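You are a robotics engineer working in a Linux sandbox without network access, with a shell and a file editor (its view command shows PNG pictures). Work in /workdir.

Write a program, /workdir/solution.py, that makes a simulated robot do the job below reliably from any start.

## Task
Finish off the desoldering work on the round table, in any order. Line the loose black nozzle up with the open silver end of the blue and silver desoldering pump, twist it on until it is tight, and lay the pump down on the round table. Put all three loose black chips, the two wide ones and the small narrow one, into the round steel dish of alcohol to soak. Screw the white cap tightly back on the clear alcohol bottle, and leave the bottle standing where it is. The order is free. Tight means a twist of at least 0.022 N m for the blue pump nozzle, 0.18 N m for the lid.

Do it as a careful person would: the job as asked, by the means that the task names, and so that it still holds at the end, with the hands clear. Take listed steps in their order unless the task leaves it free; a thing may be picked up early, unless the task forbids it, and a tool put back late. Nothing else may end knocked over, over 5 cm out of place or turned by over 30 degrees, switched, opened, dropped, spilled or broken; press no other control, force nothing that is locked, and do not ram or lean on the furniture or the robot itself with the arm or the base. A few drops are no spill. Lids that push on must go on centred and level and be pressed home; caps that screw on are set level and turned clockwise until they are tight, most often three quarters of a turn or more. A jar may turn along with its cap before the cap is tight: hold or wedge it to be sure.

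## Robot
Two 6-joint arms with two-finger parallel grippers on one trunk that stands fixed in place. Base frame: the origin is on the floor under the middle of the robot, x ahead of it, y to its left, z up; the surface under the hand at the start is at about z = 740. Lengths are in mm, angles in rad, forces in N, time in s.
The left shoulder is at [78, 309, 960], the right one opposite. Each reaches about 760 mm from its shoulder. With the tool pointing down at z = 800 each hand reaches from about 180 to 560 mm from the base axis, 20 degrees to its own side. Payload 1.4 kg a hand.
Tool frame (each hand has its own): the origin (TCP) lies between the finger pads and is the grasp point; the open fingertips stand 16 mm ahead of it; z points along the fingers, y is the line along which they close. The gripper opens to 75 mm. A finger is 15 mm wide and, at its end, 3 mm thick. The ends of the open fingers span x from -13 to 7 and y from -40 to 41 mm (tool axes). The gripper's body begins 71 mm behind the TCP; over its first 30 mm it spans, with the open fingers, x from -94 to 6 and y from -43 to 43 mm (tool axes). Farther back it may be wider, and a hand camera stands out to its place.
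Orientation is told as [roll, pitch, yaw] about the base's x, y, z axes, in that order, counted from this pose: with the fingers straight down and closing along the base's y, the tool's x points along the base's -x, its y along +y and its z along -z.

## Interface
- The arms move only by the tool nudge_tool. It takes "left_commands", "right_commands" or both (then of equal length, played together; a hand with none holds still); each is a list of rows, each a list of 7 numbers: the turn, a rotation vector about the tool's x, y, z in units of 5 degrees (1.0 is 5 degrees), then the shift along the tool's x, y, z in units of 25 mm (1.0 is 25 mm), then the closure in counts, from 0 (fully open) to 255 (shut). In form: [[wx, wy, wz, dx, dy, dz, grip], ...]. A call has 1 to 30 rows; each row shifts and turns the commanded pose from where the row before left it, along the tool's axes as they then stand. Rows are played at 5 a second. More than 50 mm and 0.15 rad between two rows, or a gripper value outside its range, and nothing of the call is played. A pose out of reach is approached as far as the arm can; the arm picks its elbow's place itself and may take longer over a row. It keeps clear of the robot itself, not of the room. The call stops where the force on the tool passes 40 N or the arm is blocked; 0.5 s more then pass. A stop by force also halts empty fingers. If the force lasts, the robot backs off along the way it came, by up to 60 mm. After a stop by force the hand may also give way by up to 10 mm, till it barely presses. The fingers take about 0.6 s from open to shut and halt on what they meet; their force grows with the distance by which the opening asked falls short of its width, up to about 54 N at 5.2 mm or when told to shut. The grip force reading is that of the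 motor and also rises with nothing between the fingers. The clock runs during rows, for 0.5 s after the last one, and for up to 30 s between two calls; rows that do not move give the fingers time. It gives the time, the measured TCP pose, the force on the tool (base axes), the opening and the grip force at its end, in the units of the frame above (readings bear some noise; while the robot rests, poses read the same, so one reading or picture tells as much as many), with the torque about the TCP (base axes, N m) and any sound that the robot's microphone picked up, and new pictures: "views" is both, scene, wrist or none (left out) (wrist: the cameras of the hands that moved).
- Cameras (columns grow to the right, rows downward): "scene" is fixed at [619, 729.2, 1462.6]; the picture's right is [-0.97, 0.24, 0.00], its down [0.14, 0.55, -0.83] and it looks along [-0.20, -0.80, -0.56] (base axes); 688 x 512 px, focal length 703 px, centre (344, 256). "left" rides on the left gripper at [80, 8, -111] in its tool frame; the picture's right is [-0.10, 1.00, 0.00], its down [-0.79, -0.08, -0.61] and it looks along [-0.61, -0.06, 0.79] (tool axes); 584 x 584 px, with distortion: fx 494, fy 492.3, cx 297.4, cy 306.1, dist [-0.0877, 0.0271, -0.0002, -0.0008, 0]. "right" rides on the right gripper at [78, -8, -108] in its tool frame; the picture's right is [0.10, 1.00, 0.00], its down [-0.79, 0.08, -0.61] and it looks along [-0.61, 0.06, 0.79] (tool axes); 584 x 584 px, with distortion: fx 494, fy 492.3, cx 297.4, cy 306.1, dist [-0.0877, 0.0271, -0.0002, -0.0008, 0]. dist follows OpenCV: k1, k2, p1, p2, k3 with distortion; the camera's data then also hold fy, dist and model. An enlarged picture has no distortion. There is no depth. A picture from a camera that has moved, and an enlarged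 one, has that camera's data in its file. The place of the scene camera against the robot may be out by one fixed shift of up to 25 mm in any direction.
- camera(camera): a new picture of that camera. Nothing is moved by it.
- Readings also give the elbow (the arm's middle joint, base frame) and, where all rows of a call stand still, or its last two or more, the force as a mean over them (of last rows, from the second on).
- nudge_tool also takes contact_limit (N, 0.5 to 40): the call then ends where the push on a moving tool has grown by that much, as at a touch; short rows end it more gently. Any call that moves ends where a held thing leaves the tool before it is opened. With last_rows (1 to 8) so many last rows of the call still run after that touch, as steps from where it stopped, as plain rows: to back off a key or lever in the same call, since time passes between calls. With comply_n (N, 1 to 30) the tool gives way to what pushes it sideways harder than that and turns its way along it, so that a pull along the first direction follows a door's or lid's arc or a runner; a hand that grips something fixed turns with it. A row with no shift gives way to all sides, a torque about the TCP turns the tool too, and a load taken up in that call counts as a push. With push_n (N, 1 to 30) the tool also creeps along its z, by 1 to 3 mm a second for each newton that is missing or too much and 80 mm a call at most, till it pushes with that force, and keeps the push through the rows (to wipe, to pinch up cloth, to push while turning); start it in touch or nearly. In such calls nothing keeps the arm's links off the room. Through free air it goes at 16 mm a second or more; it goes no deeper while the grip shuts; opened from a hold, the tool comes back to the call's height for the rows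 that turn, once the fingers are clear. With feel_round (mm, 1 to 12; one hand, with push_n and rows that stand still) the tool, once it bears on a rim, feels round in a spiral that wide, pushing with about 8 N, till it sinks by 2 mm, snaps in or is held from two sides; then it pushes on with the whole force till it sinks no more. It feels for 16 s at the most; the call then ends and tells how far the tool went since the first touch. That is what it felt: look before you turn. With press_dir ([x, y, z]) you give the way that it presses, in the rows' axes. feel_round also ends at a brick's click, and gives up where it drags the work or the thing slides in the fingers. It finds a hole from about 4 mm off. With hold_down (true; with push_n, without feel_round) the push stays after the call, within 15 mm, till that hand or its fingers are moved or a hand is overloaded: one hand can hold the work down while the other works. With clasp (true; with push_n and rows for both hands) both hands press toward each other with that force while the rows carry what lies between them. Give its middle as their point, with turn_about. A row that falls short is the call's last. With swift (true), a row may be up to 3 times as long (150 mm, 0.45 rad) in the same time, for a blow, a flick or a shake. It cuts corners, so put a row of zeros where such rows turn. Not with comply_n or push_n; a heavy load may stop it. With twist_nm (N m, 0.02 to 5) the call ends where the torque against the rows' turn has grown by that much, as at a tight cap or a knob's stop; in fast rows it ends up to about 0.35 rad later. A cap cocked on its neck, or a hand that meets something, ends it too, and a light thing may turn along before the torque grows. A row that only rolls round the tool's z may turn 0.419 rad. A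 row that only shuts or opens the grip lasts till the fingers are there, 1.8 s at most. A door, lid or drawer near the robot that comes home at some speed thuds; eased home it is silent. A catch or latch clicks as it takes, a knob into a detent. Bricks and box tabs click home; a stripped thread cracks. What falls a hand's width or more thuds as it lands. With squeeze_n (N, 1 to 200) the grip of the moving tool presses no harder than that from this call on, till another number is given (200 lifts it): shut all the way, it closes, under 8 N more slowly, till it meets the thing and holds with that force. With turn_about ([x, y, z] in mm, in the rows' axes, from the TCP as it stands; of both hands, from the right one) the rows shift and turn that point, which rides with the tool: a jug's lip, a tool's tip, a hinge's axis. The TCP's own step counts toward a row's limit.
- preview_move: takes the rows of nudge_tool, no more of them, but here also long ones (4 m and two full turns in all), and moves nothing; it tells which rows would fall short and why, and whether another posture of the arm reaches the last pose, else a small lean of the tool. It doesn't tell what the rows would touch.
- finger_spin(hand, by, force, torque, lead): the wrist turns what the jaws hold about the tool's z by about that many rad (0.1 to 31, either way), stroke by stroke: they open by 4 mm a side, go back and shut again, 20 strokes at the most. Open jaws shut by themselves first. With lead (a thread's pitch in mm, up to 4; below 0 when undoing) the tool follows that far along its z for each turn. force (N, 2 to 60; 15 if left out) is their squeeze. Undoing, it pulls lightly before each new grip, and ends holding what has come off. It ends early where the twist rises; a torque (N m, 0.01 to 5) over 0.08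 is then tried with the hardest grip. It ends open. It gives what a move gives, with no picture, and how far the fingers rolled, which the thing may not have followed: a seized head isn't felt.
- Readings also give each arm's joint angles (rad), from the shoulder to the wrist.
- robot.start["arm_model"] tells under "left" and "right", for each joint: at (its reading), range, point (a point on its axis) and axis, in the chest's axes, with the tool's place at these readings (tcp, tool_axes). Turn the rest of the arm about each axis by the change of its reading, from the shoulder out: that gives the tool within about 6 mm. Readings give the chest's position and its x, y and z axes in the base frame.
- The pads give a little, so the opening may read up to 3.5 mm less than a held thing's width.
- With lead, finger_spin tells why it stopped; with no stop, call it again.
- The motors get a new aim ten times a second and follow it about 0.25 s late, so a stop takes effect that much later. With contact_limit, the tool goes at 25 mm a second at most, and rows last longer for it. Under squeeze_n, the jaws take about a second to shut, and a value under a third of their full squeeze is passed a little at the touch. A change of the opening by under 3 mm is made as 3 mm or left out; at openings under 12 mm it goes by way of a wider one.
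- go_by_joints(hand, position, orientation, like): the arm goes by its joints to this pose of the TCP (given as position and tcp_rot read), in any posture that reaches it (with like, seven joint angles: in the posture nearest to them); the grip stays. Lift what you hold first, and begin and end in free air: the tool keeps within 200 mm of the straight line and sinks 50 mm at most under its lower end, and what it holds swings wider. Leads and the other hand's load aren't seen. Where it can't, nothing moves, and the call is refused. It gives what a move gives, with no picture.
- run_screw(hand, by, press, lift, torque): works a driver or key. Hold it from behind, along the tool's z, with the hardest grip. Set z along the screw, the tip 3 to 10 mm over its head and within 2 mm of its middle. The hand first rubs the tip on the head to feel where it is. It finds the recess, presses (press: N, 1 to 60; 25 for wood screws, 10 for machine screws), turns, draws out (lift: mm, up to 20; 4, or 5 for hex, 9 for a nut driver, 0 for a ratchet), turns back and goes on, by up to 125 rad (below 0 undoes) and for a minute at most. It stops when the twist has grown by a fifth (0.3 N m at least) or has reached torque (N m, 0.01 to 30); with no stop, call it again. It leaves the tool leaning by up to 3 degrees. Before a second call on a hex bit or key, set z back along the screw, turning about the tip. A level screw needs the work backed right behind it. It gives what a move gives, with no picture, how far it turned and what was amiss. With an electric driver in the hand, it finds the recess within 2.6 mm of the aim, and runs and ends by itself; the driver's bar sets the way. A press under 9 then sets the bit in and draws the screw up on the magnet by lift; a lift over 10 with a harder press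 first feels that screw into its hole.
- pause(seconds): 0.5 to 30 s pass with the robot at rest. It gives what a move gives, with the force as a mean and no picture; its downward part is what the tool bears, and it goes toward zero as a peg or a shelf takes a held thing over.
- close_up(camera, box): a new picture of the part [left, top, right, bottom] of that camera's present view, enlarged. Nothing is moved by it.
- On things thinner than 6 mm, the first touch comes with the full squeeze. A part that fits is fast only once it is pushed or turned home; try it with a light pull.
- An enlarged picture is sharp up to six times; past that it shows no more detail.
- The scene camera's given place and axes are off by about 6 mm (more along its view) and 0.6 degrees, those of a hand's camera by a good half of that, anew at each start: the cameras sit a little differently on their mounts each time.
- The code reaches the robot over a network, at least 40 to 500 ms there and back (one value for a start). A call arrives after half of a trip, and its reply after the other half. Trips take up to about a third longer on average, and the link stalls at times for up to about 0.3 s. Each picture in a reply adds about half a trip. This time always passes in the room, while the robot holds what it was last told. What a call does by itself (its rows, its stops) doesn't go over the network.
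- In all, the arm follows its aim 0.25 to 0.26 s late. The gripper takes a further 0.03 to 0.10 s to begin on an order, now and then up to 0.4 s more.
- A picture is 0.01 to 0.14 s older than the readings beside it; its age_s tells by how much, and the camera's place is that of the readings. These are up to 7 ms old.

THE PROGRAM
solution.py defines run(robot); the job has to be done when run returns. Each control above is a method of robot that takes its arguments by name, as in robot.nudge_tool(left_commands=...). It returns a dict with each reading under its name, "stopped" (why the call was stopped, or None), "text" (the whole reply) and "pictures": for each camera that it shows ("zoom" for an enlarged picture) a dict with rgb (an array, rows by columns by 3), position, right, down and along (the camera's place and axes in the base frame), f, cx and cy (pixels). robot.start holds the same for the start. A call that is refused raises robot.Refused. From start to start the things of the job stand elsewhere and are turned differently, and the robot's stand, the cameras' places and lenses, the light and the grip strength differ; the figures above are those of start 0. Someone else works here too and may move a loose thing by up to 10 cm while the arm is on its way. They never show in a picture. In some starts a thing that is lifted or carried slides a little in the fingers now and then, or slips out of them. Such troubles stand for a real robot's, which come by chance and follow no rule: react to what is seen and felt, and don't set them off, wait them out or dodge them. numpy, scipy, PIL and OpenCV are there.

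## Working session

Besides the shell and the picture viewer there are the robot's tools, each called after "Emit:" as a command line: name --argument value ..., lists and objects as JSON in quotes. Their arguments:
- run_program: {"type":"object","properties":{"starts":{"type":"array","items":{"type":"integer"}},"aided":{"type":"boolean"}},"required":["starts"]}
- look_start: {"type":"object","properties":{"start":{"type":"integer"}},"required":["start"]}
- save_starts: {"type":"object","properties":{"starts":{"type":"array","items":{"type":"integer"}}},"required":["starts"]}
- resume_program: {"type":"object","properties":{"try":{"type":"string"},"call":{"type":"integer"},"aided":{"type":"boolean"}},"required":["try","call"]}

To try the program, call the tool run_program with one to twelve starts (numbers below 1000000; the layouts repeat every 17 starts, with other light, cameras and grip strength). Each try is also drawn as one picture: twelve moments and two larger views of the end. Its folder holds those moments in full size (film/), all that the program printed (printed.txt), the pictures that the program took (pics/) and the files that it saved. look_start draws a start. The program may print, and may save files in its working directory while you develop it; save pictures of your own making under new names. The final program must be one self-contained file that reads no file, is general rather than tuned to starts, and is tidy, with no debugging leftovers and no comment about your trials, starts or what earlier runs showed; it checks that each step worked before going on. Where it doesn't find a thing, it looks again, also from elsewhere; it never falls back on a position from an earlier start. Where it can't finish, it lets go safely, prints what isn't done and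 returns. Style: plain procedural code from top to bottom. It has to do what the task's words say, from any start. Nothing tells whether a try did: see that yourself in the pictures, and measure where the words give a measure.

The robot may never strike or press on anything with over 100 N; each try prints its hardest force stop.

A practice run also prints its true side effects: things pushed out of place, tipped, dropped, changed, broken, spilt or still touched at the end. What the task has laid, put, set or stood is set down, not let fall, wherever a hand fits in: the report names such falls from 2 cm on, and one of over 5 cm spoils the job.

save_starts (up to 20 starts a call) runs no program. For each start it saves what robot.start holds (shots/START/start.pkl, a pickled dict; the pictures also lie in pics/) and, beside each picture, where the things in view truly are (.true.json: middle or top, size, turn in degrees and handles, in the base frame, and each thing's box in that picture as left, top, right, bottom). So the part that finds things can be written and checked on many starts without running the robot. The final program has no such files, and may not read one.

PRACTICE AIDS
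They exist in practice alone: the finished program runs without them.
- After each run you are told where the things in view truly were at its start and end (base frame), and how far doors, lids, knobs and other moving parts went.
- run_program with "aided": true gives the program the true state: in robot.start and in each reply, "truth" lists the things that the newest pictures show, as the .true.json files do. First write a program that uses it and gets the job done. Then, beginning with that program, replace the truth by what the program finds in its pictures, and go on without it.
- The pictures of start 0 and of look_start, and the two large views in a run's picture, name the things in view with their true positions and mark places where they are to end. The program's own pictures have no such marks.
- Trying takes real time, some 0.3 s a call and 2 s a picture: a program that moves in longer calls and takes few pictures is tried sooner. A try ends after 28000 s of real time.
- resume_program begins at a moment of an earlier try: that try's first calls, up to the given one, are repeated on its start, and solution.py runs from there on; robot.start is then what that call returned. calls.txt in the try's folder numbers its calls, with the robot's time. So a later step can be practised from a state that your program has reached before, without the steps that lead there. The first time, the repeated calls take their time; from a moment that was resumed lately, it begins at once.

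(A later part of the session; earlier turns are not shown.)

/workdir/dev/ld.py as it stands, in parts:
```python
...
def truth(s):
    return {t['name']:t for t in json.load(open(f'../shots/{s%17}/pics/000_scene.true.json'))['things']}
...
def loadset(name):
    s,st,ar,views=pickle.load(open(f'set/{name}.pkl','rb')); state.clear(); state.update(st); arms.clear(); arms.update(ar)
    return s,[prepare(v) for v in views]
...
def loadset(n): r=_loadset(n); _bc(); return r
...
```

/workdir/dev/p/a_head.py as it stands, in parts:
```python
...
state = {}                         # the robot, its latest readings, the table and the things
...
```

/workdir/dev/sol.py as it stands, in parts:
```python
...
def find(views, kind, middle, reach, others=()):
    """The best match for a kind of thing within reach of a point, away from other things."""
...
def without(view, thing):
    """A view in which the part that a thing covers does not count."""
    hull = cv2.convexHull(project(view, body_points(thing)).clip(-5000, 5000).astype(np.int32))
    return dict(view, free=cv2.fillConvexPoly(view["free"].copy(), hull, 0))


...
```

```bash
cd /workdir/dev && cat p/j_look.py p/k_pick.py p/l_screw.py p/m_cap.py
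```

```text
# ---------------------------------------------------------------- keeping track of the things

KINDS = ["dish", "bottle", "cap", "pump", "nozzle", "wide chip", "wide chip", "narrow chip"]

# How well a thing must match when it is sought in several pictures.
FOUND = {"dish": 0.45, "bottle": 0.33, "cap": 0.5, "pump": 0.54, "nozzle": 0.7, "wide chip": 0.5, "narrow chip": 0.75}

# How well it must match in one picture from close by, and within how many mm of its place.
STILL_THERE = {"dish": (0.35, 8), "bottle": (0.5, 8), "cap": (0.65, 5), "pump": (0.3, 8), "nozzle": (0.65, 5),
               "wide chip": (0.3, 3), "narrow chip": (0.45, 3)}

# The edges of the round things, as fit_round takes them, from the middle of the foot or the mouth.
SHAPES = {
    "cap": [("far", 13.6, 15.5), ("near", 14.0, 0.0)],
    "bottle": [("whole", 24.85, 70.1), ("sides", 26.05, 30, 88), ("far", 25.4, 94.9), ("near", 13.7, 116)],
    "cap on bottle": [("sides", 13.8, 2, 14), ("near", 13.8, 0), ("near", 13.6, 15.5)],
    "nozzle": [("near", 9.84, 0), ("far", 9.96, 4.67), ("whole", 1.99, 26.3), ("whole", 0.9, 26.3),
               ("sides", 3.18, 13, 21), ("near", 3.2, 10.5)],
    "mouth": [("whole", 9.25, 0), ("sides", 9.5, -15, -40), ("near", 9.9, -10.35)],
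}


def without(view, thing):
    """A view in which the part that a thing covers does not count."""
    hull = cv2.convexHull(project(view, body_points(thing)).clip(-5000, 5000).astype(np.int32))
    return dict(view, free=cv2.fillConvexPoly(view["free"].copy(), hull, 0))


def find_all(views):
    """Find those things on the table that the job still needs."""
    state["things"] = []
    for kind in state["sought"]:
        thing = find(views, kind, state["table"], TABLE_RADIUS + 10, state["things"])
        if thing["score"] >= FOUND[kind]:
            state["things"].append(thing)
            if kind in ("dish", "bottle"):
                views = [without(view, thing) for view in views]
    map_clutter(views)


def look_over_table():
    """New pictures of the whole table, by both hands and the scene camera."""
    views = []
    for hand in HANDS:
        views += [register(view) or view for view in survey_views(hand)]
        park(hand)
    views += [scene_close_up(state["table"] + [-110, dy, 0], 210) for dy in (-130, 130)]
    return [prepare(view) for view in views]


def on_table(kind):
    return any(thing["kind"] == kind for thing in state["things"])


def things_of(kind):
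    if not on_table(kind):
        raise Trouble(f"the {kind} was not found")
    return [thing for thing in state["things"] if thing["kind"] == kind]


def thing_of(kind):
    return things_of(kind)[0]


def zoom_on(view, point, reach):
    """An enlarged part of a hand's view that was just taken."""
    half = reach * view["K"][0, 0] / norm(point - view["C"])
    centre = np.clip(project(view, point), half, len(view["rgb"]) - half)
    zoom = prepare(dict(hand_view(view["hand"], [*(centre - half), *(centre + half)]), C=view["C"], R=view["R"]))
    return dict(zoom, free=np.ones_like(zoom["free"]))


def sight(hand, thing):
    """Make sure from close by that a thing is still in its place.  Returns the hand's view."""
    kind, place, view = thing["kind"], thing["place"], prepare(look(hand))
    if kind in SHAPES:
        height, reach = (85, 50) if kind == "bottle" else (10, 30)
        zoom = zoom_on(view, at_height(place, height), reach)
        place, _, score = fit_round([zoom], SHAPES[kind], place, UP, np.array([2.5, 2.5, 0.01, 0.003]))
    else:
        seen = find([view], kind, place, 12) if kind in RINGS else refine_flat([view], thing, 12)
        place, score = seen["place"], seen["score"]
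    least, slack = STILL_THERE[kind]
    if score < least or norm(place - thing["place"]) > slack:
        raise Trouble(f"the {kind} is not where it was")
    if kind in RINGS or kind in SHAPES:
        thing["place"] = place
    return view


# ---------------------------------------------------------------- picking up and setting down

HOVER = 60.0
PLAY = 13.0                        # the fingers come down this much wider than the thing
# For each kind: its width between the fingers, their gap over the table, and their squeeze in N.
GRIPS = {"cap": (27.5, 2.0, 30), "nozzle": (19.7, 2.0, 15), "pump": (19.0, 2.0, 45),
         "wide chip": (31.0, 0.8, 20), "narrow chip": (19.0, 0.8, 20)}
PUMP_GRIP = 28.0                   # the pump is held this far from its middle, clear of its button
PUMP_HALF = 76.5


def span(thing, way):
    """A thing's width between the fingers."""
    crosswise = thing["kind"] == "narrow chip" and abs(np.cos(way[1])) > 0.7
    return 8.0 if crosswise else GRIPS[thing["kind"]][0]


def grasp_pose(thing, way):
    """The tool's pose for holding a thing on the table in a way (hand, yaw against the thing's, lean)."""
    _, yaw, lean = way
    rotation = attitude(thing["yaw"] + yaw, lean)
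    point = thing["place"] - (PUMP_GRIP * heading(thing["yaw"]) if thing["kind"] == "pump" else 0)
    position = point - rotation @ [0.5 + np.clip(8 * lean, -5, 5), 0, TIP]
    position[2] = TABLE_Z + GRIPS[thing["kind"]][1] - min((rotation @ [x, 0, TIP])[2] for x in (7, -6))
    return position, rotation


def grasp_cost(thing, way):
    """How awkward a grasp is; infinite if it is out of reach or the hand would touch something."""
    position, rotation = grasp_pose(thing, way)
    q = posture(way[0], position, rotation)
    if q is None or posture(way[0], position + HOVER * UP, rotation, 0.03) is None:
        return np.inf
    points = placed_at(hand_points(span(thing, way) + PLAY), position, rotation)
    free = room(points, obstacles(thing))
    if free < 1:
        return np.inf
    return 0.25 * max(16 - free, 0) ** 2 + 2 * max(8 - clutter_room(points), 0) + abs(q[5]) + 10 * max(0.9 - q[2], 0)


def cheapest(thing, ways):
    """Of ways (hand, yaw, lean), which are listed with a cost of their own, the least whole cost and its way."""
    return min(((cost + grasp_cost(thing, way), way) for cost, way in ways), default=(np.inf, None))


def best_way(thing, ways):
    cost, way = cheapest(thing, ways)
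    if cost == np.inf:
        raise Trouble(f"the {thing['kind']} cannot be reached")
    return way


def any_yaw(hand, lean):
    return [(0, (hand, yaw, lean)) for yaw in np.arange(24) * np.pi / 12]


def pick_up(thing, way):
    """Take a thing off the table, looking on the way."""
    hand, _, lean = way
    width, squeeze = span(thing, way), GRIPS[thing["kind"]][2]
    position, rotation = grasp_pose(thing, way)
    travel(hand, position + HOVER * UP, rotation)
    set_grip(hand, width + PLAY)
    sight(hand, thing)
    position, rotation = grasp_pose(thing, way)
    line(hand, position + 30 * UP, rotation)
    settle(hand, position + 28 * UP, rotation, 2.5)
    line(hand, position + 7 * UP, rotation, 7)
    if thing["kind"] in SHAPES:
        sight(hand, thing)
    else:
        look(hand)
    position, rotation = grasp_pose(thing, way)
    settle(hand, position + 3 * UP, rotation)
    line(hand, position, rotation, 2, touching=True)
    set_grip(hand, 0, squeeze)
    if abs(opening(hand) - width + 0.7) > 2.5:
        raise Trouble(f"the fingers missed the {thing['kind']}")
    position, rotation = tool_pose(hand)
    position = position + rotation[:, 1] * (rotation[:, 1] @ (grasp_pose(thing, way)[0] - position))
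    thing.update(way=way, lean=lean, width=opening(hand), points=(body_points(thing) - position) @ rotation,
                 foot=(thing["place"] - position) @ rotation, axis=UP @ rotation)
    state["things"] = [other for other in state["things"] if other is not thing]
    arms[hand]["held"] = thing
    line(hand, position + 20 * UP, rotation, 5)


def let_go(hand, width):
    arms[hand]["held"] = None
    set_grip(hand, width)


def set_down(hand):
    """Set what a hand holds down on a free part of the table, near where it was taken."""
    thing = arms[hand]["held"]
    places = []
    for dx, dy, yaw in product((0, -30, 30, -60, 60, -100, 100), (0, -30, 30, -60, 60, -100, 100), (0, -0.6, 0.6)):
        there = dict(thing, place=thing["place"] + [dx, dy, 0], yaw=thing["yaw"] + yaw)
        points = placed_at(thing["points"], *grasp_pose(there, thing["way"]))
        free = min(room(points, obstacles()), clutter_room(points), edge_room(points).min() - 15)
        places.append((3 * max(15 - free, 0) + np.hypot(dx, dy) / 20 + 3 * abs(yaw), there))
    places.sort(key=lambda entry: entry[0])
    there = min(places[:40], key=lambda entry: entry[0] + grasp_cost(entry[1], thing["way"]))[1]
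    position, rotation = grasp_pose(there, thing["way"])
    travel(hand, position + HOVER * UP, rotation)
    look(hand)
    line(hand, position + 10 * UP, rotation, 10)
    settle(hand, position + 6 * UP, rotation, 2.0, 2)
    line(hand, position - 3 * UP, rotation, 2, touching=True)
    check_arrival(hand, position, 8)
    let_go(hand, thing["width"] + PLAY)
    state["things"].append(there)
    line(hand, position + HOVER * UP, rotation)


# ---------------------------------------------------------------- screwing things on

SNUG = 0.25                        # a thing is tight when a new stroke meets its torque within this turn


def hold_of(lean, foot):
    """How an upright thing sits in a hand that leans by so much and has it at a point of its tool frame."""
    return dict(lean=lean, foot=np.array(foot, float), axis=UP @ attitude(0, lean))


def aligned(hold, yaw, point, axis=UP):
    """The tool's pose, at about a yaw, that has the foot of a held thing at a point and along an axis."""
    rotation = attitude(yaw, hold["lean"])
    rotation = turn(np.cross(rotation @ hold["axis"], axis)) @ rotation
    return point - rotation @ hold["foot"], rotation


def yaws_round(hand, point):
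    return bearing(hand, point) + np.linspace(2.8, -2.8, 43)


def reached(hand, hold, point, yaws, back):
    """For each of some yaws, whether a hand can have a held thing at a point, and draw back from there."""
    poses = [aligned(hold, yaw, point) for yaw in yaws]
    return np.array([posture(hand, position, rotation) is not None
                     and posture(hand, position - back * rotation[:, 2], rotation) is not None for position, rotation in poses])


def draw_back(hand, distance):
    position, rotation = tool_pose(hand)
    line(hand, position - distance * rotation[:, 2], rotation, 10)


def longest_stroke(yaws, allowed):
    """The first and the last of the longest unbroken run of allowed yaws."""
    best = run = []
    for yaw, good in zip(yaws, allowed):
        run = run + [yaw] if good else []
        best = max(best, run, key=len)
    return (best[0], best[-1]) if best else (0.0, 0.0)


def stroke_range(hand, point, lean):
    """The highest and the lowest yaw between which a hand can turn with its fingertips at a point."""
    yaws = yaws_round(hand, point)
    return longest_stroke(yaws, reached(hand, hold_of(lean, [0, 0, TIP]), point, yaws, 30))


def foot_of(hand, hold):
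    position, rotation = tool_pose(hand)
    return position + rotation @ hold["foot"]


def yaw_of(hand):
    """The tool's present yaw, as the angle within half a turn of its bearing."""
    position, rotation = tool_pose(hand)
    towards = bearing(hand, position)
    return towards + wrap(np.arctan2(-rotation[0, 1], rotation[1, 1]) - towards)


def measure_hold(hand, view, thing, height_spread):
    """Find how a round thing sits between the fingers."""
    zoom = from_tool(zoom_on(view, foot_of(hand, thing) + 10 * UP, 30))
    foot, axis, agree = fit_round([zoom], SHAPES[thing["kind"]], thing["foot"], thing["axis"], np.array([3.0, 0.7, height_spread, 0.05]))
    if agree < 0.6:
        raise Trouble(f"the {thing['kind']} sits askew in the {hand} hand")
    thing.update(foot=foot, axis=axis)


def twist(hand, hold, point, axis, yaw, torque=None):
    """Turn the tool to a yaw about an axis through a point.  True if it met the given torque on the way."""
    q, path, now = read_joints(hand), [], yaw_of(hand)
    for share in np.linspace(now, yaw, int(abs(yaw - now) / 0.12) + 2)[1:]:
        q = solve_joints(hand, *aligned(hold, share, point, axis), q)[0]
        path.append(q)
    return play(hand, path, arms[hand]["grip"] == 255, **({"twist_nm": torque} if torque else {}))


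def tightening_stroke(hand, hold, point, axis, yaws, torque, last_pull):
    """Turn a gripped thing from the first to the last of two yaws.  True if it would not turn any more.

    The hand springs back a little from a stop by torque, so a tight thing gets a last pull without one.
    """
    tight = twist(hand, hold, point, axis, yaws[1], torque) and yaw_of(hand) > yaws[0] - SNUG
    if tight:
        twist(hand, hold, point, axis, yaw_of(hand) - last_pull)
    return tight


# ---------------------------------------------------------------- the cap

RIM = 132.5                        # heights on the bottle: its rim, and the foot of the cap on the thread
SEAT = 122.0
BOTTLE_WIDTH = 52.5
BOTTLE_HOLD = hold_of(-1.0, [0.5, 0, 10])    # from the side, with the camera above the hand
BOTTLE_HOLD_HEIGHT = 76.0
STAND_OFF = 55.0
CAP_TWIST = 0.33


def plan_capping(bottle, cap):
    """The hand and its lean for bringing the cap, and a yaw at the bottle from which it sees much of the table."""
    hands = sorted(HANDS, key=lambda hand: norm(bottle["place"] - arms[hand]["points"][0]))
    for lean, hand in product((0.19, 0.3, 0.4, 0.5), hands):
        first, last = stroke_range(hand, at_height(bottle["place"], RIM), lean)
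        if first - last >= 0.8 and cheapest(cap, any_yaw(hand, lean))[0] < np.inf:
            inward = state["table"] - bottle["place"]
            return hand, lean, max(np.linspace(first - 0.4, last + 0.4, 20), key=lambda yaw: heading(yaw) @ inward)
    raise Trouble("no hand reaches both the cap and the bottle")


def seat_cap(hand, cap, bottle, yaw):
    """Set the cap level on the neck, so that it sinks down to the thread."""
    travel(hand, *aligned(cap, yaw, at_height(bottle["place"], RIM + 25)))
    measure_hold(hand, sight(hand, bottle), cap, 1.0)
    for trial in range(36):
        if trial % 3 == 0:
            line(hand, *aligned(cap, yaw, at_height(bottle["place"], RIM + 7)), 5)
            measure_hold(hand, sight(hand, bottle), cap, 0.5)
        neck = at_height(bottle["place"], RIM) + 0.25 * (trial // 5) * heading(2.4 * trial)
        settle(hand, *aligned(cap, yaw, neck + 3 * UP), 0.8, 6)
        line(hand, *aligned(cap, yaw, neck - 6 * UP), 2, touching=True)
        if foot_of(hand, cap)[2] < neck[2] - 3:
            line(hand, *aligned(cap, yaw, at_height(neck, SEAT - 2)), 2, touching=True)
            if foot_of(hand, cap)[2] < TABLE_Z + SEAT + 3:
                return
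        line(hand, *aligned(cap, yaw, neck + 6 * UP), 3)
    raise Trouble("the cap does not sink onto the bottle's neck")


def put_cap_on():
    bottle, cap = thing_of("bottle"), thing_of("cap")
    hand, lean, yaw = plan_capping(bottle, cap)
    pick_up(cap, best_way(cap, any_yaw(hand, lean)))
    seat_cap(hand, cap, bottle, yaw)
    let_go(hand, 50)
    draw_back(hand, 40)
    park(hand)
    set_grip(hand, 75)


def plan_tightening(bottle):
    """One hand's yaw for holding the bottle, and the other's hold and strokes for turning the cap from the side."""
    holder, turner = sorted(HANDS, key=lambda hand: norm(bottle["place"] - arms[hand]["points"][0]))
    body, neck, tubes = at_height(bottle["place"], BOTTLE_HOLD_HEIGHT), at_height(bottle["place"], SEAT), obstacles(bottle)
    yaws = yaws_round(holder, body)
    holds = [(yaw, placed_at(hand_points(75), *aligned(BOTTLE_HOLD, yaw, body)))
             for yaw in yaws[reached(holder, BOTTLE_HOLD, body, yaws, STAND_OFF)]]
    options, yaws = [], yaws_round(turner, neck)
    for lean in (0.8, 1.0, 1.15, 1.3):
        wrench = hold_of(lean, (2 * heading(0) - 11 * UP) @ attitude(0, lean))
        hands = [placed_at(hand_points(55), *aligned(wrench, yaw, neck)) for yaw in yaws]
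        allowed = reached(turner, wrench, neck, yaws, STAND_OFF) & [room(points, tubes) > 12 for points in hands]
        for hold_yaw, holding in holds:
            if min(room(holding, tubes), clutter_room(holding)) > 8:
                tree = cKDTree(holding)
                first, last = longest_stroke(yaws, [good and tree.query(points)[0].min() > 22 for good, points in zip(allowed, hands)])
                cost = -min(first - last, 1.3) + 0.5 * abs(lean - 1.1) + 0.1 * abs(wrap(hold_yaw - (first + last) / 2))
                options.append((cost, hold_yaw, wrench, first, max(last, first - 1.4)))
    if not options or min(option[0] for option in options) > -0.2:
        raise Trouble("there is no room for both hands at the bottle")
    return holder, *min(options, key=lambda option: option[0])[1:]


def hold_bottle(hand, bottle, yaw):
    """Take the standing bottle by its body."""
    position, rotation = aligned(BOTTLE_HOLD, yaw, at_height(bottle["place"], BOTTLE_HOLD_HEIGHT))
    travel(hand, position - STAND_OFF * rotation[:, 2], rotation)
    sight(hand, bottle)
    position, rotation = aligned(BOTTLE_HOLD, yaw, at_height(bottle["place"], BOTTLE_HOLD_HEIGHT))
    settle(hand, position - 45 * rotation[:, 2], rotation, 2.0, 3)
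    line(hand, position, rotation, 8)
    look(hand)
    settle(hand, position, rotation)
    set_grip(hand, 0, 30)
    if abs(opening(hand) - BOTTLE_WIDTH + 1) > 3:
        raise Trouble("the fingers missed the bottle")


def find_cap_on_bottle(hand, foot, spread):
    """The foot of the cap on the bottle, seen from the side."""
    zoom = zoom_on(hand_view(hand), foot + 8 * UP, 24 + 3 * spread)
    foot, _, agree = fit_round([zoom], SHAPES["cap on bottle"], foot, UP, np.array([spread, spread, spread, 0.02]))
    if agree < 0.5:
        raise Trouble("the cap was not seen on the bottle")
    return foot


def tighten_cap():
    """Hold the bottle with one hand and turn the cap with the other, until a fresh grip cannot move it."""
    bottle = thing_of("bottle")
    holder, hold_yaw, wrench, first, last = plan_tightening(bottle)
    turner = other_than(holder)
    hold_bottle(holder, bottle, hold_yaw)
    foot = at_height(bottle["place"], SEAT)
    position, rotation = aligned(wrench, first, foot)
    travel(turner, position - STAND_OFF * rotation[:, 2], rotation)
    set_grip(turner, 55)
    foot = find_cap_on_bottle(turner, foot, 4.0)
    for _ in range(int(8 / (first - last)) + 3):
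        line(turner, *aligned(wrench, first, foot), 8)
        foot = find_cap_on_bottle(turner, foot, 2.0)
        settle(turner, *aligned(wrench, first, foot), 2.0, 3)
        set_grip(turner, 0, 38)
        if abs(opening(turner) - GRIPS["cap"][0] + 0.7) > 2.5:
            raise Trouble("the fingers missed the cap on the bottle")
        tight = tightening_stroke(turner, wrench, foot - UP, UP, (first, last), CAP_TWIST, 0.12)
        set_grip(turner, 55)
        if tight:
            break
        twist(turner, wrench, foot, UP, first)
    draw_back(turner, STAND_OFF)
    set_grip(holder, 75)
    draw_back(holder, STAND_OFF)
    if not tight:
        raise Trouble("the cap did not get tight")


def close_bottle():
    if on_table("cap"):
        put_cap_on()
    tighten_cap()
    state["sought"].remove("cap")
```

```bash
cd /workdir/dev && cat p/n_nozzle.py p/o_chips.py p/p_run.py p/y_log.py; cat ld.py fake.py
```

```text
# ---------------------------------------------------------------- the nozzle

NOZZLE_LEAN = 0.19                 # with this lean the wrist alone turns the fingertips about the upright
NOZZLE_TWIST = 0.05
MOUTH_HEIGHT = 206.0
NOZZLE_HOLD = hold_of(NOZZLE_LEAN, [1.5, 0, 16.5])


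def upright_pose(hand, mouth, roll):
    """The pose in which a hand holds the pump upright with its silver end at a point."""
    rotation = attitude(bearing(hand, mouth) + roll, np.pi / 2)
    return mouth - rotation @ [PUMP_GRIP - PUMP_HALF, 0, 8], rotation


def holder_points():
    """Points all over a hand and the pump in it, in its tool frame."""
    return np.vstack([hand_points(35), list(product((-50, 0, 50, 115), (-12, 12), (-4, 20)))])


def plan_meeting(holder, turner):
    """Where the pump's mouth is to be held for the other hand to turn in long strokes, and the holder's roll."""
    base, reaches = arms[turner]["points"][0], np.arange(280, 441, 20)
    strokes = [np.subtract(*stroke_range(turner, at_height(base + [reach, 0, 0], MOUTH_HEIGHT), NOZZLE_LEAN)) for reach in reaches]
    points, options = holder_points(), []
    for x, y, roll in product(np.arange(300, 461, 20), np.arange(-200, 201, 20), (-0.3, 0.0, 0.3)):
        mouth = at_height((x, y), MOUTH_HEIGHT)
        stroke = np.interp(norm((mouth - base)[:2]), reaches, strokes, 0, 0)
        position, rotation = upright_pose(holder, mouth, roll)
        if stroke > 1.5 and posture(holder, position, rotation, 0.12) is not None:
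            free = room(placed_at(points, position, rotation), obstacles())
            options.append((3 * max(28 - free, 0) + max(100 - edge_room(mouth), 0) + 15 * max(3 - stroke, 0) + 10 * abs(roll), x, y, roll))
    if not options:
        raise Trouble("there is no room to hold the pump upright")
    _, x, y, roll = min(options)
    return at_height((x, y), MOUTH_HEIGHT), roll


def wait_aside(hand, begin, end):
    """Carry the nozzle to a place over the table that is well off the other hand's way between two poses."""
    holder = other_than(hand)
    way = np.linspace(posture(holder, *begin), posture(holder, *end), 8)
    swept = cKDTree(np.vstack([placed_at(holder_points(), *true_chain(holder, q)[:2]) for q in way])[:, :2])
    options = []
    for angle, inset, lean in product(np.arange(36) * np.pi / 18, (60, 40, 20, -40), (0.2, 0.4)):
        position = at_height(state["table"] + (TABLE_RADIUS - inset) * heading(angle), 90)
        rotation = attitude(bearing(hand, position), lean)
        points = placed_at(hand_and_load(hand), position, rotation)
        if posture(hand, position, rotation) is not None and room(points, obstacles()) > 15:
            options.append((4 * min(swept.query(points[:, :2])[0].min(), 58) + inset - 20 * lean, position, rotation))
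    if not options:
        raise Trouble("there is no room to wait with the nozzle")
    travel(hand, *max(options, key=lambda option: option[0])[1:])


def find_mouth(turner, mouth, yaws):
    """The middle and the axis of the upright pump's mouth, with or without the nozzle on it, from three sides."""
    top, shape = (0.0, SHAPES["mouth"]) if arms[turner]["held"] else (4.67, SHAPES["nozzle"] + SHAPES["mouth"][1:])
    zooms = []
    for yaw in yaws:
        travel(turner, *aligned(NOZZLE_HOLD, yaw, mouth + 32 * UP))
        zooms.append(zoom_on(look(turner), mouth, 35))
    heights = mouth[2] - TABLE_Z + np.arange(-12, 13, 2.0)
    found = [(*find_rings(zooms, [(height + top, 9.5)], mouth, 12, 0.6), height) for height in heights]
    place, _, height = max(found, key=lambda entry: entry[1])
    mouth, axis, agree = fit_round(zooms, shape, at_height(place, height), UP, np.array([2, 2, 2, 0.1]))
    if agree < 0.55:
        raise Trouble("the pump's mouth was not found")
    return mouth, axis


def mouth_of(holder):
    """Where the mouth of the held pump is, and its axis, by the holder's readings."""
    position, rotation = tool_pose(holder)
    pump = arms[holder]["held"]
    return position + rotation @ pump["mouth"], rotation @ pump["bore"]


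def note_mouth(holder, mouth, axis):
    position, rotation = tool_pose(holder)
    arms[holder]["held"].update(mouth=(mouth - position) @ rotation, bore=axis @ rotation)


def start_thread(holder, turner, nozzle, yaw):
    """Set the nozzle on the mouth and turn it until a light pull shows that the thread has taken."""
    for depth in (3, 5, 5, 7):
        mouth, axis = mouth_of(holder)
        line(turner, *aligned(nozzle, yaw_of(turner), mouth + 20 * axis, axis))
        twist(turner, nozzle, mouth + 20 * axis, axis, yaw)
        view = look(turner)
        measure_hold(turner, view, nozzle, 1.0)
        mouth, axis, agree = fit_round([zoom_on(view, mouth, 35)], SHAPES["mouth"], mouth, axis, np.array([2, 2, 0.5, 0.02]))
        if agree < 0.5:
            raise Trouble("the pump's mouth is not where it was")
        note_mouth(holder, mouth, axis)
        line(turner, *aligned(nozzle, yaw, mouth + 5 * axis, axis), 5)
        settle(turner, *aligned(nozzle, yaw, mouth + 3 * axis, axis), 1.0)
        line(turner, *aligned(nozzle, yaw, mouth - depth * axis, axis), 2, touching=True)
        twist(turner, nozzle, mouth - depth * axis, axis, yaw - 1.4, NOZZLE_TWIST)
        line(turner, *aligned(nozzle, yaw_of(turner), mouth + 9 * axis, axis), 4, touching=True)
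        if (foot_of(turner, nozzle) - mouth_of(holder)[0]) @ axis < 3.5:
            line(turner, *aligned(nozzle, yaw_of(turner), mouth, axis), 4, touching=True)
            return
    raise Trouble("the nozzle's thread does not take")


def grip_nozzle_on_pump(holder, turner, yaw):
    """Bring the open fingers round the nozzle on the pump at a yaw, and shut them; lower down if they slide off."""
    for lower in (0.0, 1.5, 3.0):
        mouth, axis = mouth_of(holder)
        twist(turner, NOZZLE_HOLD, mouth + 3 * axis, axis, yaw)
        zoom = zoom_on(look(turner), mouth, 35)
        foot, axis, agree = fit_round([zoom], SHAPES["nozzle"], mouth, axis, np.array([2, 2, 0.5, 0.02]))
        if agree < 0.6:
            raise Trouble("the nozzle is not on the pump")
        settle(turner, *aligned(NOZZLE_HOLD, yaw, foot - lower * axis, axis), 1.0)
        set_grip(turner, 0, GRIPS["nozzle"][2])
        if abs(opening(turner) - GRIPS["nozzle"][0] + 0.7) < 2:
            return foot - lower * axis, axis
        set_grip(turner, 40)
    raise Trouble("the fingers missed the nozzle on the pump")


def screw_on_nozzle():
    """Hold the pump upright in one hand and screw the nozzle on with the other, until a fresh grip cannot move it."""
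    pump = thing_of("pump")
    way = best_way(pump, [(20 * abs(skew), (hand, np.pi + skew, 0.0)) for hand in HANDS for skew in (0, -0.12, 0.12, -0.24, 0.24)])
    holder, turner = way[0], other_than(way[0])
    mouth, roll = plan_meeting(holder, turner)
    upright = upright_pose(holder, mouth, roll)
    if on_table("nozzle"):
        pick_up(thing_of("nozzle"), best_way(thing_of("nozzle"), any_yaw(turner, NOZZLE_LEAN)))
        wait_aside(turner, grasp_pose(pump, way), upright)
    pick_up(pump, way)
    travel(holder, *upright)
    settle(holder, *upright, 2.0, 3)
    first, last = stroke_range(turner, mouth, NOZZLE_LEAN)
    note_mouth(holder, *find_mouth(turner, mouth, np.linspace(last + 0.4, first, 3)))
    nozzle = arms[turner]["held"]
    if nozzle:
        start_thread(holder, turner, nozzle, first)
        arms[turner]["held"] = None
        twist(turner, nozzle, *mouth_of(holder), last, NOZZLE_TWIST)
    set_grip(turner, 40)
    for _ in range(int(10 / (first - last)) + 3):
        foot, axis = grip_nozzle_on_pump(holder, turner, first)
        tight = tightening_stroke(turner, NOZZLE_HOLD, foot, axis, (first, last), NOZZLE_TWIST, 0.35)
        set_grip(turner, 40)
        if tight:
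            break
    draw_back(turner, 45)
    park(turner)
    set_down(holder)
    if not tight:
        raise Trouble("the nozzle did not get tight")
    state["sought"].remove("nozzle")


# ---------------------------------------------------------------- the chips

DISH_INNER = 41.0
DISH_FLOOR = 3.5
CHIP_OUTLINES = {"wide chip": (15.5, -17.5, 11.0), "narrow chip": (9.5, -4.0, 4.0)}    # half length, least and most y


def chip_points(chip):
    half, low, high = CHIP_OUTLINES[chip["kind"]]
    along, across = heading(chip["yaw"]), heading(chip["yaw"] + np.pi / 2)
    return np.array([chip["place"] + x * along + y * across
                     for x, y in product(np.linspace(-half, half, 7), np.linspace(low, high, 7))])


def chip_ways(chip, dish):
    """The ways to take a chip, best by its ends, with a hand that also reaches the dish; and their costs."""
    sides = [(0, -np.pi / 2), (0, np.pi / 2)] + ([(12, 0.0), (12, np.pi)] if chip["kind"] == "narrow chip" else [])
    leans = (-0.2, 0.0, 0.25, 0.4, 0.55, 0.7)
    return [(cost + 15 * abs(lean - 0.25) + 30 * abs(skew), (hand, yaw + skew, lean))
            for hand, (cost, yaw), lean, skew in product(HANDS, sides, leans, (0, -0.25, 0.25))
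            if norm((dish["place"] - arms[hand]["points"][0])[:2]) < 490 + 170 * (lean + 0.15)]


def plan_release(hand, chip, dish):
    """A pose low in the dish, clear of its wall, from which the chip comes to lie beside the others.

    Also returns the patch that the chip will cover, counted from the middle of the dish.
    """
    wall = np.array([[*dish["place"][:2], DISH_INNER, *SIZES["dish"]]])
    in_hand = (chip_points(chip) - chip["place"]) @ grasp_pose(chip, chip["way"])[1] + chip["foot"]
    points = np.vstack([hand_points(chip["width"] + 6), in_hand])
    soaking, others = cKDTree(np.reshape(state["soaking"], (-1, 2))), obstacles(dish)
    spots = [np.zeros(3)] + [radius * heading(angle) for radius in (6, 11, 16, 20, 24) for angle in np.arange(18) * np.pi / 9]
    options = []
    for roll, lean in product(np.linspace(-1.9, 1.9, 15), (-0.1, 0.0, 0.1, 0.25, 0.4, 0.55)):
        rotation = attitude(bearing(hand, dish["place"]) + roll, lean)
        offsets, corners = points @ rotation.T, in_hand @ rotation.T
        middle = np.r_[corners.mean(0)[:2], corners[:, 2].min()]
        if posture(hand, at_height(dish["place"], 70) - middle, rotation, 0.15) is None:
            continue
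        low = offsets[offsets[:, 2] < middle[2] + SIZES["dish"][1]]
        for spot in spots:
            patch = (spot + corners - middle)[:, :2]
            overlap = np.mean(soaking.query(patch)[0] < 4)
            for drop in (3.0, 7.0, 11.0):
                position = at_height(dish["place"] + spot, DISH_FLOOR + drop) - middle
                fall = drop + corners[:, 2].mean() - middle[2]
                cost = 40 * max(4 - room(position + low, wall), 0) + 80 * overlap + 0.04 * fall ** 2 - 0.7 * norm(spot)
                options.append((cost, position, rotation, patch))
    for _, position, rotation, patch in sorted(options, key=lambda option: option[0]):
        if room(placed_at(points, position, rotation), others) > 8 and posture(hand, position + 65 * UP, rotation) is not None:
            return position, rotation, patch
    raise Trouble("the dish cannot be reached")


def check_left_in_dish(hand, dish):
    """Over the dish again: it must still stand where the hand went into it, and the fingers must be empty."""
    sight(hand, dish)
    set_grip(hand, 0, 10)
    if opening(hand) > 3:
        set_grip(hand, opening(hand) + PLAY)
        raise Trouble("the chip clung to the fingers")


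def soak_chip(kind):
    """Take the handiest chip of a kind off the table and let it go low in the dish."""
    dish = thing_of("dish")
    chip = min(things_of(kind), key=lambda chip: cheapest(chip, chip_ways(chip, dish))[0])
    way = best_way(chip, chip_ways(chip, dish))
    hand = way[0]
    pick_up(chip, way)
    position, rotation, patch = plan_release(hand, chip, dish)
    before = dish["place"]
    travel(hand, position + 65 * UP, rotation)
    sight(hand, dish)
    position = position + dish["place"] - before
    settle(hand, position + 50 * UP, rotation, 1.5)
    line(hand, position + 25 * UP, rotation, 8)
    settle(hand, position + 20 * UP, rotation, 1.5, 2)
    line(hand, position + 4 * UP, rotation, 8, touching=True)
    line(hand, position - UP, rotation, 2, touching=True)
    check_arrival(hand, position, 12)
    let_go(hand, chip["width"] + 6)
    state["soaking"].append(patch)
    line(hand, position + 65 * UP, rotation, 10)
    check_left_in_dish(hand, dish)
    state["sought"].remove(chip["kind"])


def soak_wide_chip():
    soak_chip("wide chip")


def soak_narrow_chip():
    soak_chip("narrow chip")


# ---------------------------------------------------------------- the whole job

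ROUNDS = 6                         # how often a step is tried


def clear_hands():
    """Take both hands away, the upper one first, and set down whatever they hold."""
    lower, upper = sorted(HANDS, key=lambda hand: tool_pose(hand)[0][2])
    for hand in HANDS:
        if arms[hand]["grip"] == 255 and not arms[hand]["held"]:
            set_grip(hand, opening(hand) + 15)
    park(upper)
    for hand in (lower, upper):
        if arms[hand]["held"]:
            set_down(hand)
        park(hand)
        if arms[hand]["grip"]:
            set_grip(hand, 75)


def attempt(name, step):
    """Try a step, beginning with the hands clear and, after any trouble, with a new look over the table."""
    try:
        if not state["calibrated"]:
            find_all(survey())
            state["calibrated"] = True
        else:
            clear_hands()
            if state["unsure"]:
                find_all(look_over_table())
        state["unsure"] = False
        step()
    except (Trouble, state["robot"].Refused, ValueError, IndexError, cv2.error) as trouble:
        print(f"Could not {name}: {trouble}.")
        state["unsure"] = True
    return not state["unsure"]


def run(robot):
    state.update(robot=robot, readings=dict(robot.start), sought=list(KINDS), soaking=[], calibrated=False, unsure=False)
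    steps = [("screw the cap on the bottle", close_bottle), ("screw the nozzle on the pump", screw_on_nozzle),
             ("put a wide chip into the dish", soak_wide_chip), ("put a wide chip into the dish", soak_wide_chip),
             ("put the narrow chip into the dish", soak_narrow_chip)]
    for _ in range(ROUNDS):
        steps = [(name, step) for name, step in steps if not attempt(name, step)]
    for _ in range(ROUNDS):
        try:
            clear_hands()
            break
        except (Trouble, robot.Refused) as trouble:
            print(f"Could not take the hands away: {trouble}.")
    for name, _ in steps:
        print(f"Not done: {name}.")




import os, pickle, time, sys, traceback
np.set_printoptions(precision=1, suppress=True, linewidth=200)
LOG = []; TRACE=open('trace.txt','w'); FITS=[]
def note(*a):
    print(f"[{len(LOG)} {state['readings'].get('time_s')}]",*a,file=TRACE,flush=True)
_call = call
def call(name, **a):
    r = _call(name, **a)
    LOG.append((name, a, {k: v for k, v in r.items() if k != 'pictures'}, r.get('pictures')))
    if r.get('stopped'): note('STOP',r['stopped'][:90])
    for l in r['text'].split('\n'):
        if 'sound' in l or 'hear' in l: note('SOUND',l)
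    return r
def dump(extra=None):
    pickle.dump((state['robot'].start, LOG, extra), open('log.pkl', 'wb'))
def tr(*names):
    return [(t['name'][-8:],t.get('centre'),t.get('yaw'),t.get('tilt')) for t in state['readings'].get('truth',[]) if any(t['name'].endswith(n) for n in names)]
def say(tag,hand):
    r=state['readings']; p,R=tool_pose(hand)
    note(tag,p,'F',r[hand+'_force'],r[hand+'_moment'],'w',r[hand+'_grip_width'])
def snap(middle,reach=70): return scene_close_up(np.array(middle,float),reach)
def keep(name='state.pkl'):
    pickle.dump(({k:v for k,v in state.items() if k not in('robot','bare')},arms,state['robot'].start),open(name,'wb'))
def restore(robot,path):
    st,ar,start=pickle.load(open(path,'rb')); state.update(st); arms.update(ar); state['robot']=robot; state['readings'].update(robot.start)
def short(x):
    if isinstance(x,dict): return (x.get('kind'),short(x.get('place')),short(x.get('yaw')),short(x.get('score'))) if 'kind' in x else 'view'
    if isinstance(x,np.ndarray): return str(np.round(x,2 if np.abs(x).max()<=1 else 1).tolist()).replace(' ','') if x.size<=6 else 'M'
    if isinstance(x,(float,np.floating)): return round(float(x),2)
    if isinstance(x,(list,tuple)): return [short(i) for i in x] if len(x)<5 else '...'
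    return x
def watch(name,after=None,args=True):
    f=globals()[name]
    def g(*a,**k):
        try: r=f(*a,**k)
        except Exception as e: note(name,'RAISED',repr(e)[:150]); raise
        more=after(r,*a,**k) if after else ''
        if more!='SKIP': note(name,*(str(short(i)).replace("'",'') for i in (a if args else ())),'->',str(short(r)).replace("'",''),more)
        return r
    globals()[name]=g
def fitlog(r,views,shape,origin,axis,spread,*a,**k):
    FITS.append((len(LOG),[{k:v for k,v in w.items() if k not in('tone','free','points','pixels')} for w in views],shape,origin,axis,spread,r)); return f'{shape[0]} d={short(r[0]-origin)}'
watch('fit_round',fitlog,False)
watch('find',lambda r,*a,**k:'',False); watch('refine_flat',lambda r,v,t,*a,**k:f"d={short(r['place']-t['place'])} dyaw={r['yaw']-t['yaw']:.2f}" if len(v)==1 else 'SKIP',False); watch('best_way'); watch('plan_capping',args=False); watch('plan_meeting'); watch('set_down'); watch('stroke_range')
watch('pick_up',lambda r,t,w:f"w={t['width']} foot={short(t['foot'])}")
watch('twist',lambda r,h,*a,**k:f"{short(list(a[3:]))} F={state['readings'][h+'_force']} Mz={state['readings'][h+'_moment'][2]} off={short(foot_of(h,a[0])-a[1])} yaw={yaw_of(h):.2f} {tr('nozzle','g pump') if a[0]['lean']<.3 else tr('lid','bottle')}" if len(a)>4 else 'SKIP',False)
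watch('seat_cap',lambda r,h,c,b,*a:short(foot_of(h,c)-b['place']),False); watch('start_thread',args=False); watch('plan_release',args=False)
watch('plan_tightening',lambda r,b:short([r[0],r[1],r[2]['lean'],r[3:]]),False)
watch('check_left_in_dish',lambda r,*a:tr('chip','dish'),False); watch('wait_aside',lambda r,h,*a:short(tool_pose(h)[0]),False)
_look=look
def look(hand):
    v=_look(hand)
    if 'points' not in v: note('unregistered',hand)
    return v
_hand_view=hand_view
_play=play
def play(hand,path,touching=False,**o):
    if 'twist_nm' in o and 'truth' in state['robot'].start: o['views']='wrist'
    return _play(hand,path,touching,**o)
_find_all=find_all
def find_all(views):
    _find_all(views)
    if not os.path.exists('state.pkl'): keep()
_run=run
def run(robot):
    try: _run(robot)
    except Exception: note(traceback.format_exc()); raise
    finally: dump(FITS)
_line=line
def line(hand,position,rotation=None,step=15.0,touching=False):
    before=tool_pose(hand)[0]
    _line(hand,position,rotation,step,touching)
    if touching:
        h=arms[hand]['held']; R=tool_pose(hand)[1]
        note('touch',hand,h and h['kind'],'from',short(before-position),'miss',short(tool_pose(hand)[0]-position),'foot',h and short(foot_of(hand,h)),'F',state['readings'][hand+'_force'])
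from sol import *
import sol,pickle,json,sys,time,os,glob
np.set_printoptions(precision=2,suppress=True,linewidth=200)
def load(s):
    st,ar,sv,pl=pickle.load(open(f'cal/{s}.pkl','rb'))
    state.clear();state.update(st);arms.clear();arms.update(ar)
    return sv,pl
def truth(s):
    return {t['name']:t for t in json.load(open(f'../shots/{s%17}/pics/000_scene.true.json'))['things']}
STARTS=sorted(int(f[4:-4]) for f in glob.glob('cal/*.pkl'))
def save(ims,cols,name='v.png'):
    ims=[np.dstack([i]*3) if i.ndim==2 else i for i in ims]
    h=max(i.shape[0] for i in ims);w=max(i.shape[1] for i in ims)
    M=np.zeros(((len(ims)+cols-1)//cols*h,cols*w,3),np.uint8)
    for k,i in enumerate(ims): M[k//cols*h:k//cols*h+i.shape[0],k%cols*w:k%cols*w+i.shape[1]]=np.clip(i,0,255)
    cv2.imwrite(name,M[:,:,::-1])
def loadp(s):
    sv,pl=load(s)
    a,b=[prepare(v) for v in sv[1:]],[prepare(dict(v,width=75)) for v in pl]
    state['table']=find_rings(a+b,[(0,283)],state['table'],45,2.0)[0]
    return a,b
def replay(run, state_file='state.pkl'):
    """restore calibration of a run, give function to get registered view of LOG entry"""
    st,ar,start=pickle.load(open(f'../runs/{run}/{state_file}','rb')); state.clear(); state.update(st); arms.clear(); arms.update(ar)
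    start,LOG,extra=pickle.load(open(f'../runs/{run}/log.pkl','rb'))
    return LOG,extra
def logview(LOG,i,hand):
    name,a,r,pics=LOG[i]
    rd={}
    for e in LOG[:i+1]: rd.update(e[2])
    state['readings']=rd
    v=make_view(list(pics.values())[0])
    if hand=='scene': return dict(v,C=state['scene']['C'],R=state['scene']['R'])
    arms[hand]['fix']=(np.zeros(3),np.zeros(3))
    return dict(v,**camera_pose(hand,*tool_pose(hand)),hand=hand,q=read_joints(hand),width=opening(hand))
def pictures(LOG):
    return [(i,e[0],e[1].get('camera')) for i,e in enumerate(LOG) if e[3]]
def draw(v,origin,axis,shape,scale=1,reach=None,gain=1):
    im=cv2.resize(np.clip(v['rgb']*float(gain),0,255).astype(np.uint8),None,fx=scale,fy=scale,interpolation=cv2.INTER_CUBIC)
    P,D=outline(v,origin,axis,shape)
    for p in project(v,P): cv2.circle(im,tuple(int(c) for c in np.round(((p+.5)*scale-.5)*16)),16,(255,0,0),-1,cv2.LINE_AA,4)
    if reach:
        for p in find_edges(v,P,D,reach)[0]: cv2.circle(im,tuple(int(c) for c in np.round(((p+.5)*scale-.5)*16)),12,(0,255,0),-1,cv2.LINE_AA,4)
    return im
def toned(v):
    t=(v['rgb']/np.percentile(v['rgb'].reshape(-1,3),70,axis=0)).astype(np.float32); return dict(v,tone=t,free=np.ones(t.shape[:2],np.float32))
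SETS=sorted(os.path.basename(f)[:-4] for f in glob.glob('set/*.pkl'))
def loadset(name):
    s,st,ar,views=pickle.load(open(f'set/{name}.pkl','rb')); state.clear(); state.update(st); arms.clear(); arms.update(ar)
    return s,[prepare(v) for v in views]
def loadviews(run,name='views.pkl'):
    st,ar,views=pickle.load(open(f'../runs/{run}/{name}','rb')); state.clear(); state.update(st); arms.clear(); arms.update(ar)
    return [prepare(v) for v in views]
def crop(v,point,reach,size=150):
    p=project(v,np.array(point,float)); half=reach*v['K'][0,0]/norm(point-v['C'])
    if not(0<p[0]<v['rgb'].shape[1] and 0<p[1]<v['rgb'].shape[0]): return None
    M=np.array([[size/2/half,0,size/2-p[0]*size/2/half],[0,size/2/half,size/2-p[1]*size/2/half]])
    return cv2.warpAffine(v['rgb'],M,(size,size),flags=cv2.INTER_CUBIC)
_loadset,_loadviews,_replay,_loadp=loadset,loadviews,replay,loadp
def _bc(): state.setdefault('bare',[])
def loadset(n): r=_loadset(n); _bc(); return r
def loadviews(*a): r=_loadviews(*a); _bc(); return r
def replay(*a): r=_replay(*a); _bc(); return r
def loadp(*a): r=_loadp(*a); _bc(); return r
def logsurvey(LOG,end):
    "views of the look_over_table that ended at call number end"
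    P=[p for p in pictures(LOG) if p[0]<end and p[2]][-12:]
    views=[]
    for i,_,h in P:
        v=logview(LOG,i,h)
        views.append(v if h=='scene' else register(v) or v)
    return [prepare(v) for v in views]
from ld import *
NAMES={'wash dish':'dish','alcohol bottle':'bottle','lid':'cap','blue desoldering pump':'pump','blue pump nozzle':'nozzle','salvaged KVM3618T driver chip':'wide chip','salvaged KVM3618 driver chip':'wide chip','logic chip':'narrow chip'}
def fake(s,run='022_start18'):
    st,ar,start=pickle.load(open(f'../runs/{run}/state.pkl','rb')); state.clear(); state.update(st); arms.clear(); arms.update(ar)
    T=truth(s)
    state['table']=at_height(T['round table']['top'],0)
    state['things']=[dict(kind=k,place=at_height(T[n]['centre'],0),yaw=np.radians(T[n]['yaw']+(90 if k=='pump' else 0)) if k in('pump','wide chip','narrow chip') else 0.0,score=1) for n,k in NAMES.items()]
    for h in HANDS: arms[h]["limits"][2,0]=0.5
    state['clutter']=cKDTree(np.array([[0,0.]]))
    state['soaking']=[]
def fake_hold(thing,way):
    position,rotation=grasp_pose(thing,way)
    thing.update(way=way,lean=way[2],width=GRIPS[thing['kind']][0]-.7,points=(body_points(thing)-position)@rotation,foot=(thing['place']-position)@rotation,axis=UP@rotation)
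    state['things']=[o for o in state['things'] if o is not thing]
    arms[way[0]]['held']=thing
```

```bash
cd /workdir/dev && ls -t t*.py x*.py | head -20; cat ed.py build.sh tr.sh; cat x20.py; cat t67.py; ls ../runs | tail -30; nproc
```

```text
t67.py
t66.py
t65.py
t64.py
t63.py
x20.py
t62.py
t61.py
t60.py
t46.py
t57.py
t56.py
t53.py
t55.py
t54.py
t48.py
t51.py
t52.py
t45.py
t50.py
def sub(f,a,b,n=1):
    f='/workdir/dev/p/'+f
    s=open(f).read(); assert s.count(a)>=1,(f,a)
    assert n!=1 or s.count(a)==1,(f,a,s.count(a))
    open(f,'w').write(s.replace(a,b))
def func(f,name,text):
    """replace a top-level function"""
    import re
    f='/workdir/dev/p/'+f
    s=open(f).read(); a=s.index('def '+name+'('); m=re.search(r'\n\n\n(?=\S)|\n\n\n\Z|\n*\Z',s[a:]); b=a+m.start()
    open(f,'w').write(s[:a]+text.strip('\n')+s[b:])
#!/bin/bash
# build.sh experiment.py : parts + logging + experiment -> solution.py
cd /workdir/dev; cat p/[a-w]_*.py p/y_log.py "$@" > ../solution.py; cat p/[a-w]_*.py > sol.py
#!/bin/bash
# tr.sh run [pattern] : compact trace
sed -e 's/\[-\?0\.0,-\?0\.0,1\.0\], //' -e 's/,740\.0\]/]/g' -e 's/,-\?0\.0\]/]/g' -e "s/salvaged//; s/'//g" -e 's/ -> None//' /workdir/runs/$1/trace.txt | grep -E "${2:-.}" | cut -c1-${3:-200}


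def _run(robot):
    state.update(sought=list(KINDS), soaking=[], unsure=False)
    find_all(survey(robot))
    rng=np.random.default_rng(int(abs(robot.start['left_position'][0])*10))
    def show(tag,*names):
        call('pause',seconds=2); call('camera',camera='scene'); call('camera',camera=hand); print(tag,tr(*names))
    bottle,cap,dish=thing_of('bottle'),thing_of('cap'),thing_of('dish')
    # chips on the rim of the dish
    for chip in [thing_of('wide chip'),thing_of('narrow chip')]:
        way=way_for_chip(chip,dish); hand=way[0]; pick_up(chip,way)
        position,rotation,_=plan_release(hand,chip,dish)
        travel(hand,at_height(dish['place']+50*unit(chip['place']-dish['place']),100),rotation)
        let_go(hand,50); show(chip['kind'],'chip'); park(hand); set_grip(hand,75)
    nozzle=thing_of('nozzle'); hand='right'
    pick_up(nozzle,best_way(nozzle,any_yaw(hand,NOZZLE_LEAN)))
    p=at_height((400,-130),230)
    travel(hand,p,attitude(bearing(hand,p),rng.choice([0.19,1.0])))
    let_go(hand,50); show('nozzle','nozzle'); park(hand); set_grip(hand,75)
    hand,lean,yaw=plan_capping(bottle,cap)
    pick_up(cap,best_way(cap,any_yaw(hand,lean)))
    travel(hand,*aligned(cap,yaw,at_height(bottle['place'],RIM+25)+15*unit(state['table']-bottle['place'])@turn(UP*rng.uniform(-1.5,1.5))))
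    let_go(hand,60); show('cap','lid'); park(hand); set_grip(hand,75)
    views=look_over_table(); find_all(views)
    pickle.dump(({k:v for k,v in state.items() if k!='robot'},arms,[{k:v for k,v in w.items() if k not in('tone','free')} for w in views]),open('views.pkl','wb'))
    print([short(t) for t in state['things']])
from ld import *
import sol
def go_(name,views,extra=False):
    state['things']=[]
    for kind in ["dish", "bottle", "pump", "wide chip", "wide chip","nozzle"]+["nozzle"]*extra:
        t=find(views,kind,state['table'],293,state['things']); state['things'].append(t)
        if kind in('dish','bottle'): views=[without(v,t) for v in views]
        if kind=='nozzle':
            t0=time.time(); n=find_nozzle_attitude(views,t['place']); print(name,t['place'][:2].round(1),'%.2f'%t['score'],'->',n['place'][:2].round(1),'tilt',n['tilt'],'yaw %.0f'%np.degrees(n['yaw']),'%.2f'%n['score'],'%.1fs'%(time.time()-t0),flush=True)
            t['place']=n['place']
go_('12',loadviews('029_start12'),1)
LOG,F=replay('030_start47'); go_('47',logsurvey(LOG,213),1)
for n in SETS[::4]: go_(n,loadset(n)[1],1)
024_start21
024_start25
024_start27
024_start30
025_start28
025_start33
025_start34
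025_start35
025_start38
025_start41
028_start108
028_start110
028_start113
028_start118
028_start122
028_start127
029_start12
029_start2
029_start5
029_start9
030_start36
030_start43
030_start44
030_start46
030_start47
030_start48
030_start49
030_start52
030_start55
030_start56
2
```

```bash
cd /workdir/dev && ./build.sh && cat t57.py && cat > t68.py <<'EOF'
from ld import *
s,views=loadset('025_start35')
T=truth(s); print({n:t.get('centre') for n,t in T.items() if 'centre' in t})
for order in (["dish","bottle","cap","pump","nozzle","wide chip","wide chip","narrow chip"],["dish","bottle","pump","wide chip","wide chip","nozzle"]):
    state['things']=[]; v=views
    for kind in order:
        t=find(v,kind,state['table'],293,state['things']); state['things'].append(t)
        if kind in('dish','bottle'): v=[without(w,t) for w in v]
        print(kind,t['place'][:2].round(1),'%.2f'%t['score'])
EOF
time python3 t68.py
```

```text
from fake import *
import sol
def report(name,s,views):
    state['sought']=list(KINDS); t0=time.time(); find_all(views); T=truth(s); o=[]
    tt=[(k,np.array(T[n]['centre'][:2]),np.radians(T[n]['yaw']+(90 if k=='pump' else 0))) for n,k in NAMES.items()]
    A=[];B=[];Y=[]
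    for t in state['things']:
        k,p,y=min((e for e in tt if e[0]==t['kind']),key=lambda e:norm(e[1]-t['place'][:2])); A.append(t['place'][:2]); B.append(p); Y.append(y)
    A=np.array(A);B=np.array(B); M=np.c_[A,np.ones(len(A))]; sh=np.median(B-A,0)
    for t,a,b,y in zip(state['things'],A,B,Y):
        per=np.pi if t['kind']=='narrow chip' else 2*np.pi
        e=np.degrees((t['yaw']-y+per/2)%per-per/2) if t['kind'] in TURNS and t['kind']!='nozzle' else 0
        o.append(f"{t['kind'][:2]} {t['score']:.2f} {norm(a+sh-b):.0f}/{e:.0f}"+('!!' if abs(e)>8 or norm(a+sh-b)>9 else ''))
    print(name,len(state['things']),' | '.join(o),f'{time.time()-t0:.0f}s',flush=True)
jobs=[('s',n) for n in SETS]+[('c',s) for s in STARTS]
if len(sys.argv)>2: jobs=[j for j in jobs if any(a in str(j[1]) for a in sys.argv[2:] if j[0]=='s') or str(j[1]) in sys.argv[2:]]
for k,n in jobs[int(sys.argv[1])::2]:
    if k=='s': s,views=loadset(n)
    else: a,b=loadp(n); s,views=n,a+b
    report(n,s,views)
{'alcohol bottle': [423.0, 144.0, 806.0], 'salvaged KVM3618T driver chip': [436.0, -72.0, 742.0], 'wash dish': [523.0, -94.0, 763.0], 'salvaged KVM3618 driver chip': [546.0, -265.0, 742.0], 'logic chip': [513.0, -216.0, 743.0], 'blue desoldering pump': [419.0, 21.0, 750.0], 'blue pump nozzle': [368.0, -85.0, 753.0], 'blue pump release button': [430.0, 30.0, 761.0], 'lid': [325.0, 71.0, 748.0], 'blue pump plunger': [469.0, 60.0, 753.0]}
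dish [532.5 -86.8] 0.70
bottle [428.5 148.9] 0.52
cap [332.7  73.7] 0.85
pump [428.7  27. ] 0.73
nozzle [377.5 -79.5] 0.95
wide chip [443.2 -68.6] 0.82
wide chip [ 556.  -255.6] 0.62
narrow chip [ 526.1 -209.3] 0.96
dish [532.5 -86.8] 0.70
bottle [428.5 148.9] 0.52
pump [428.7  27. ] 0.73
wide chip [443.2 -68.6] 0.82
wide chip [376.  -79.7] 0.65
nozzle [ 642.1 -180.2] 0.46
real	0m19.506s
user	0m19.637s
sys	0m0.420s
```

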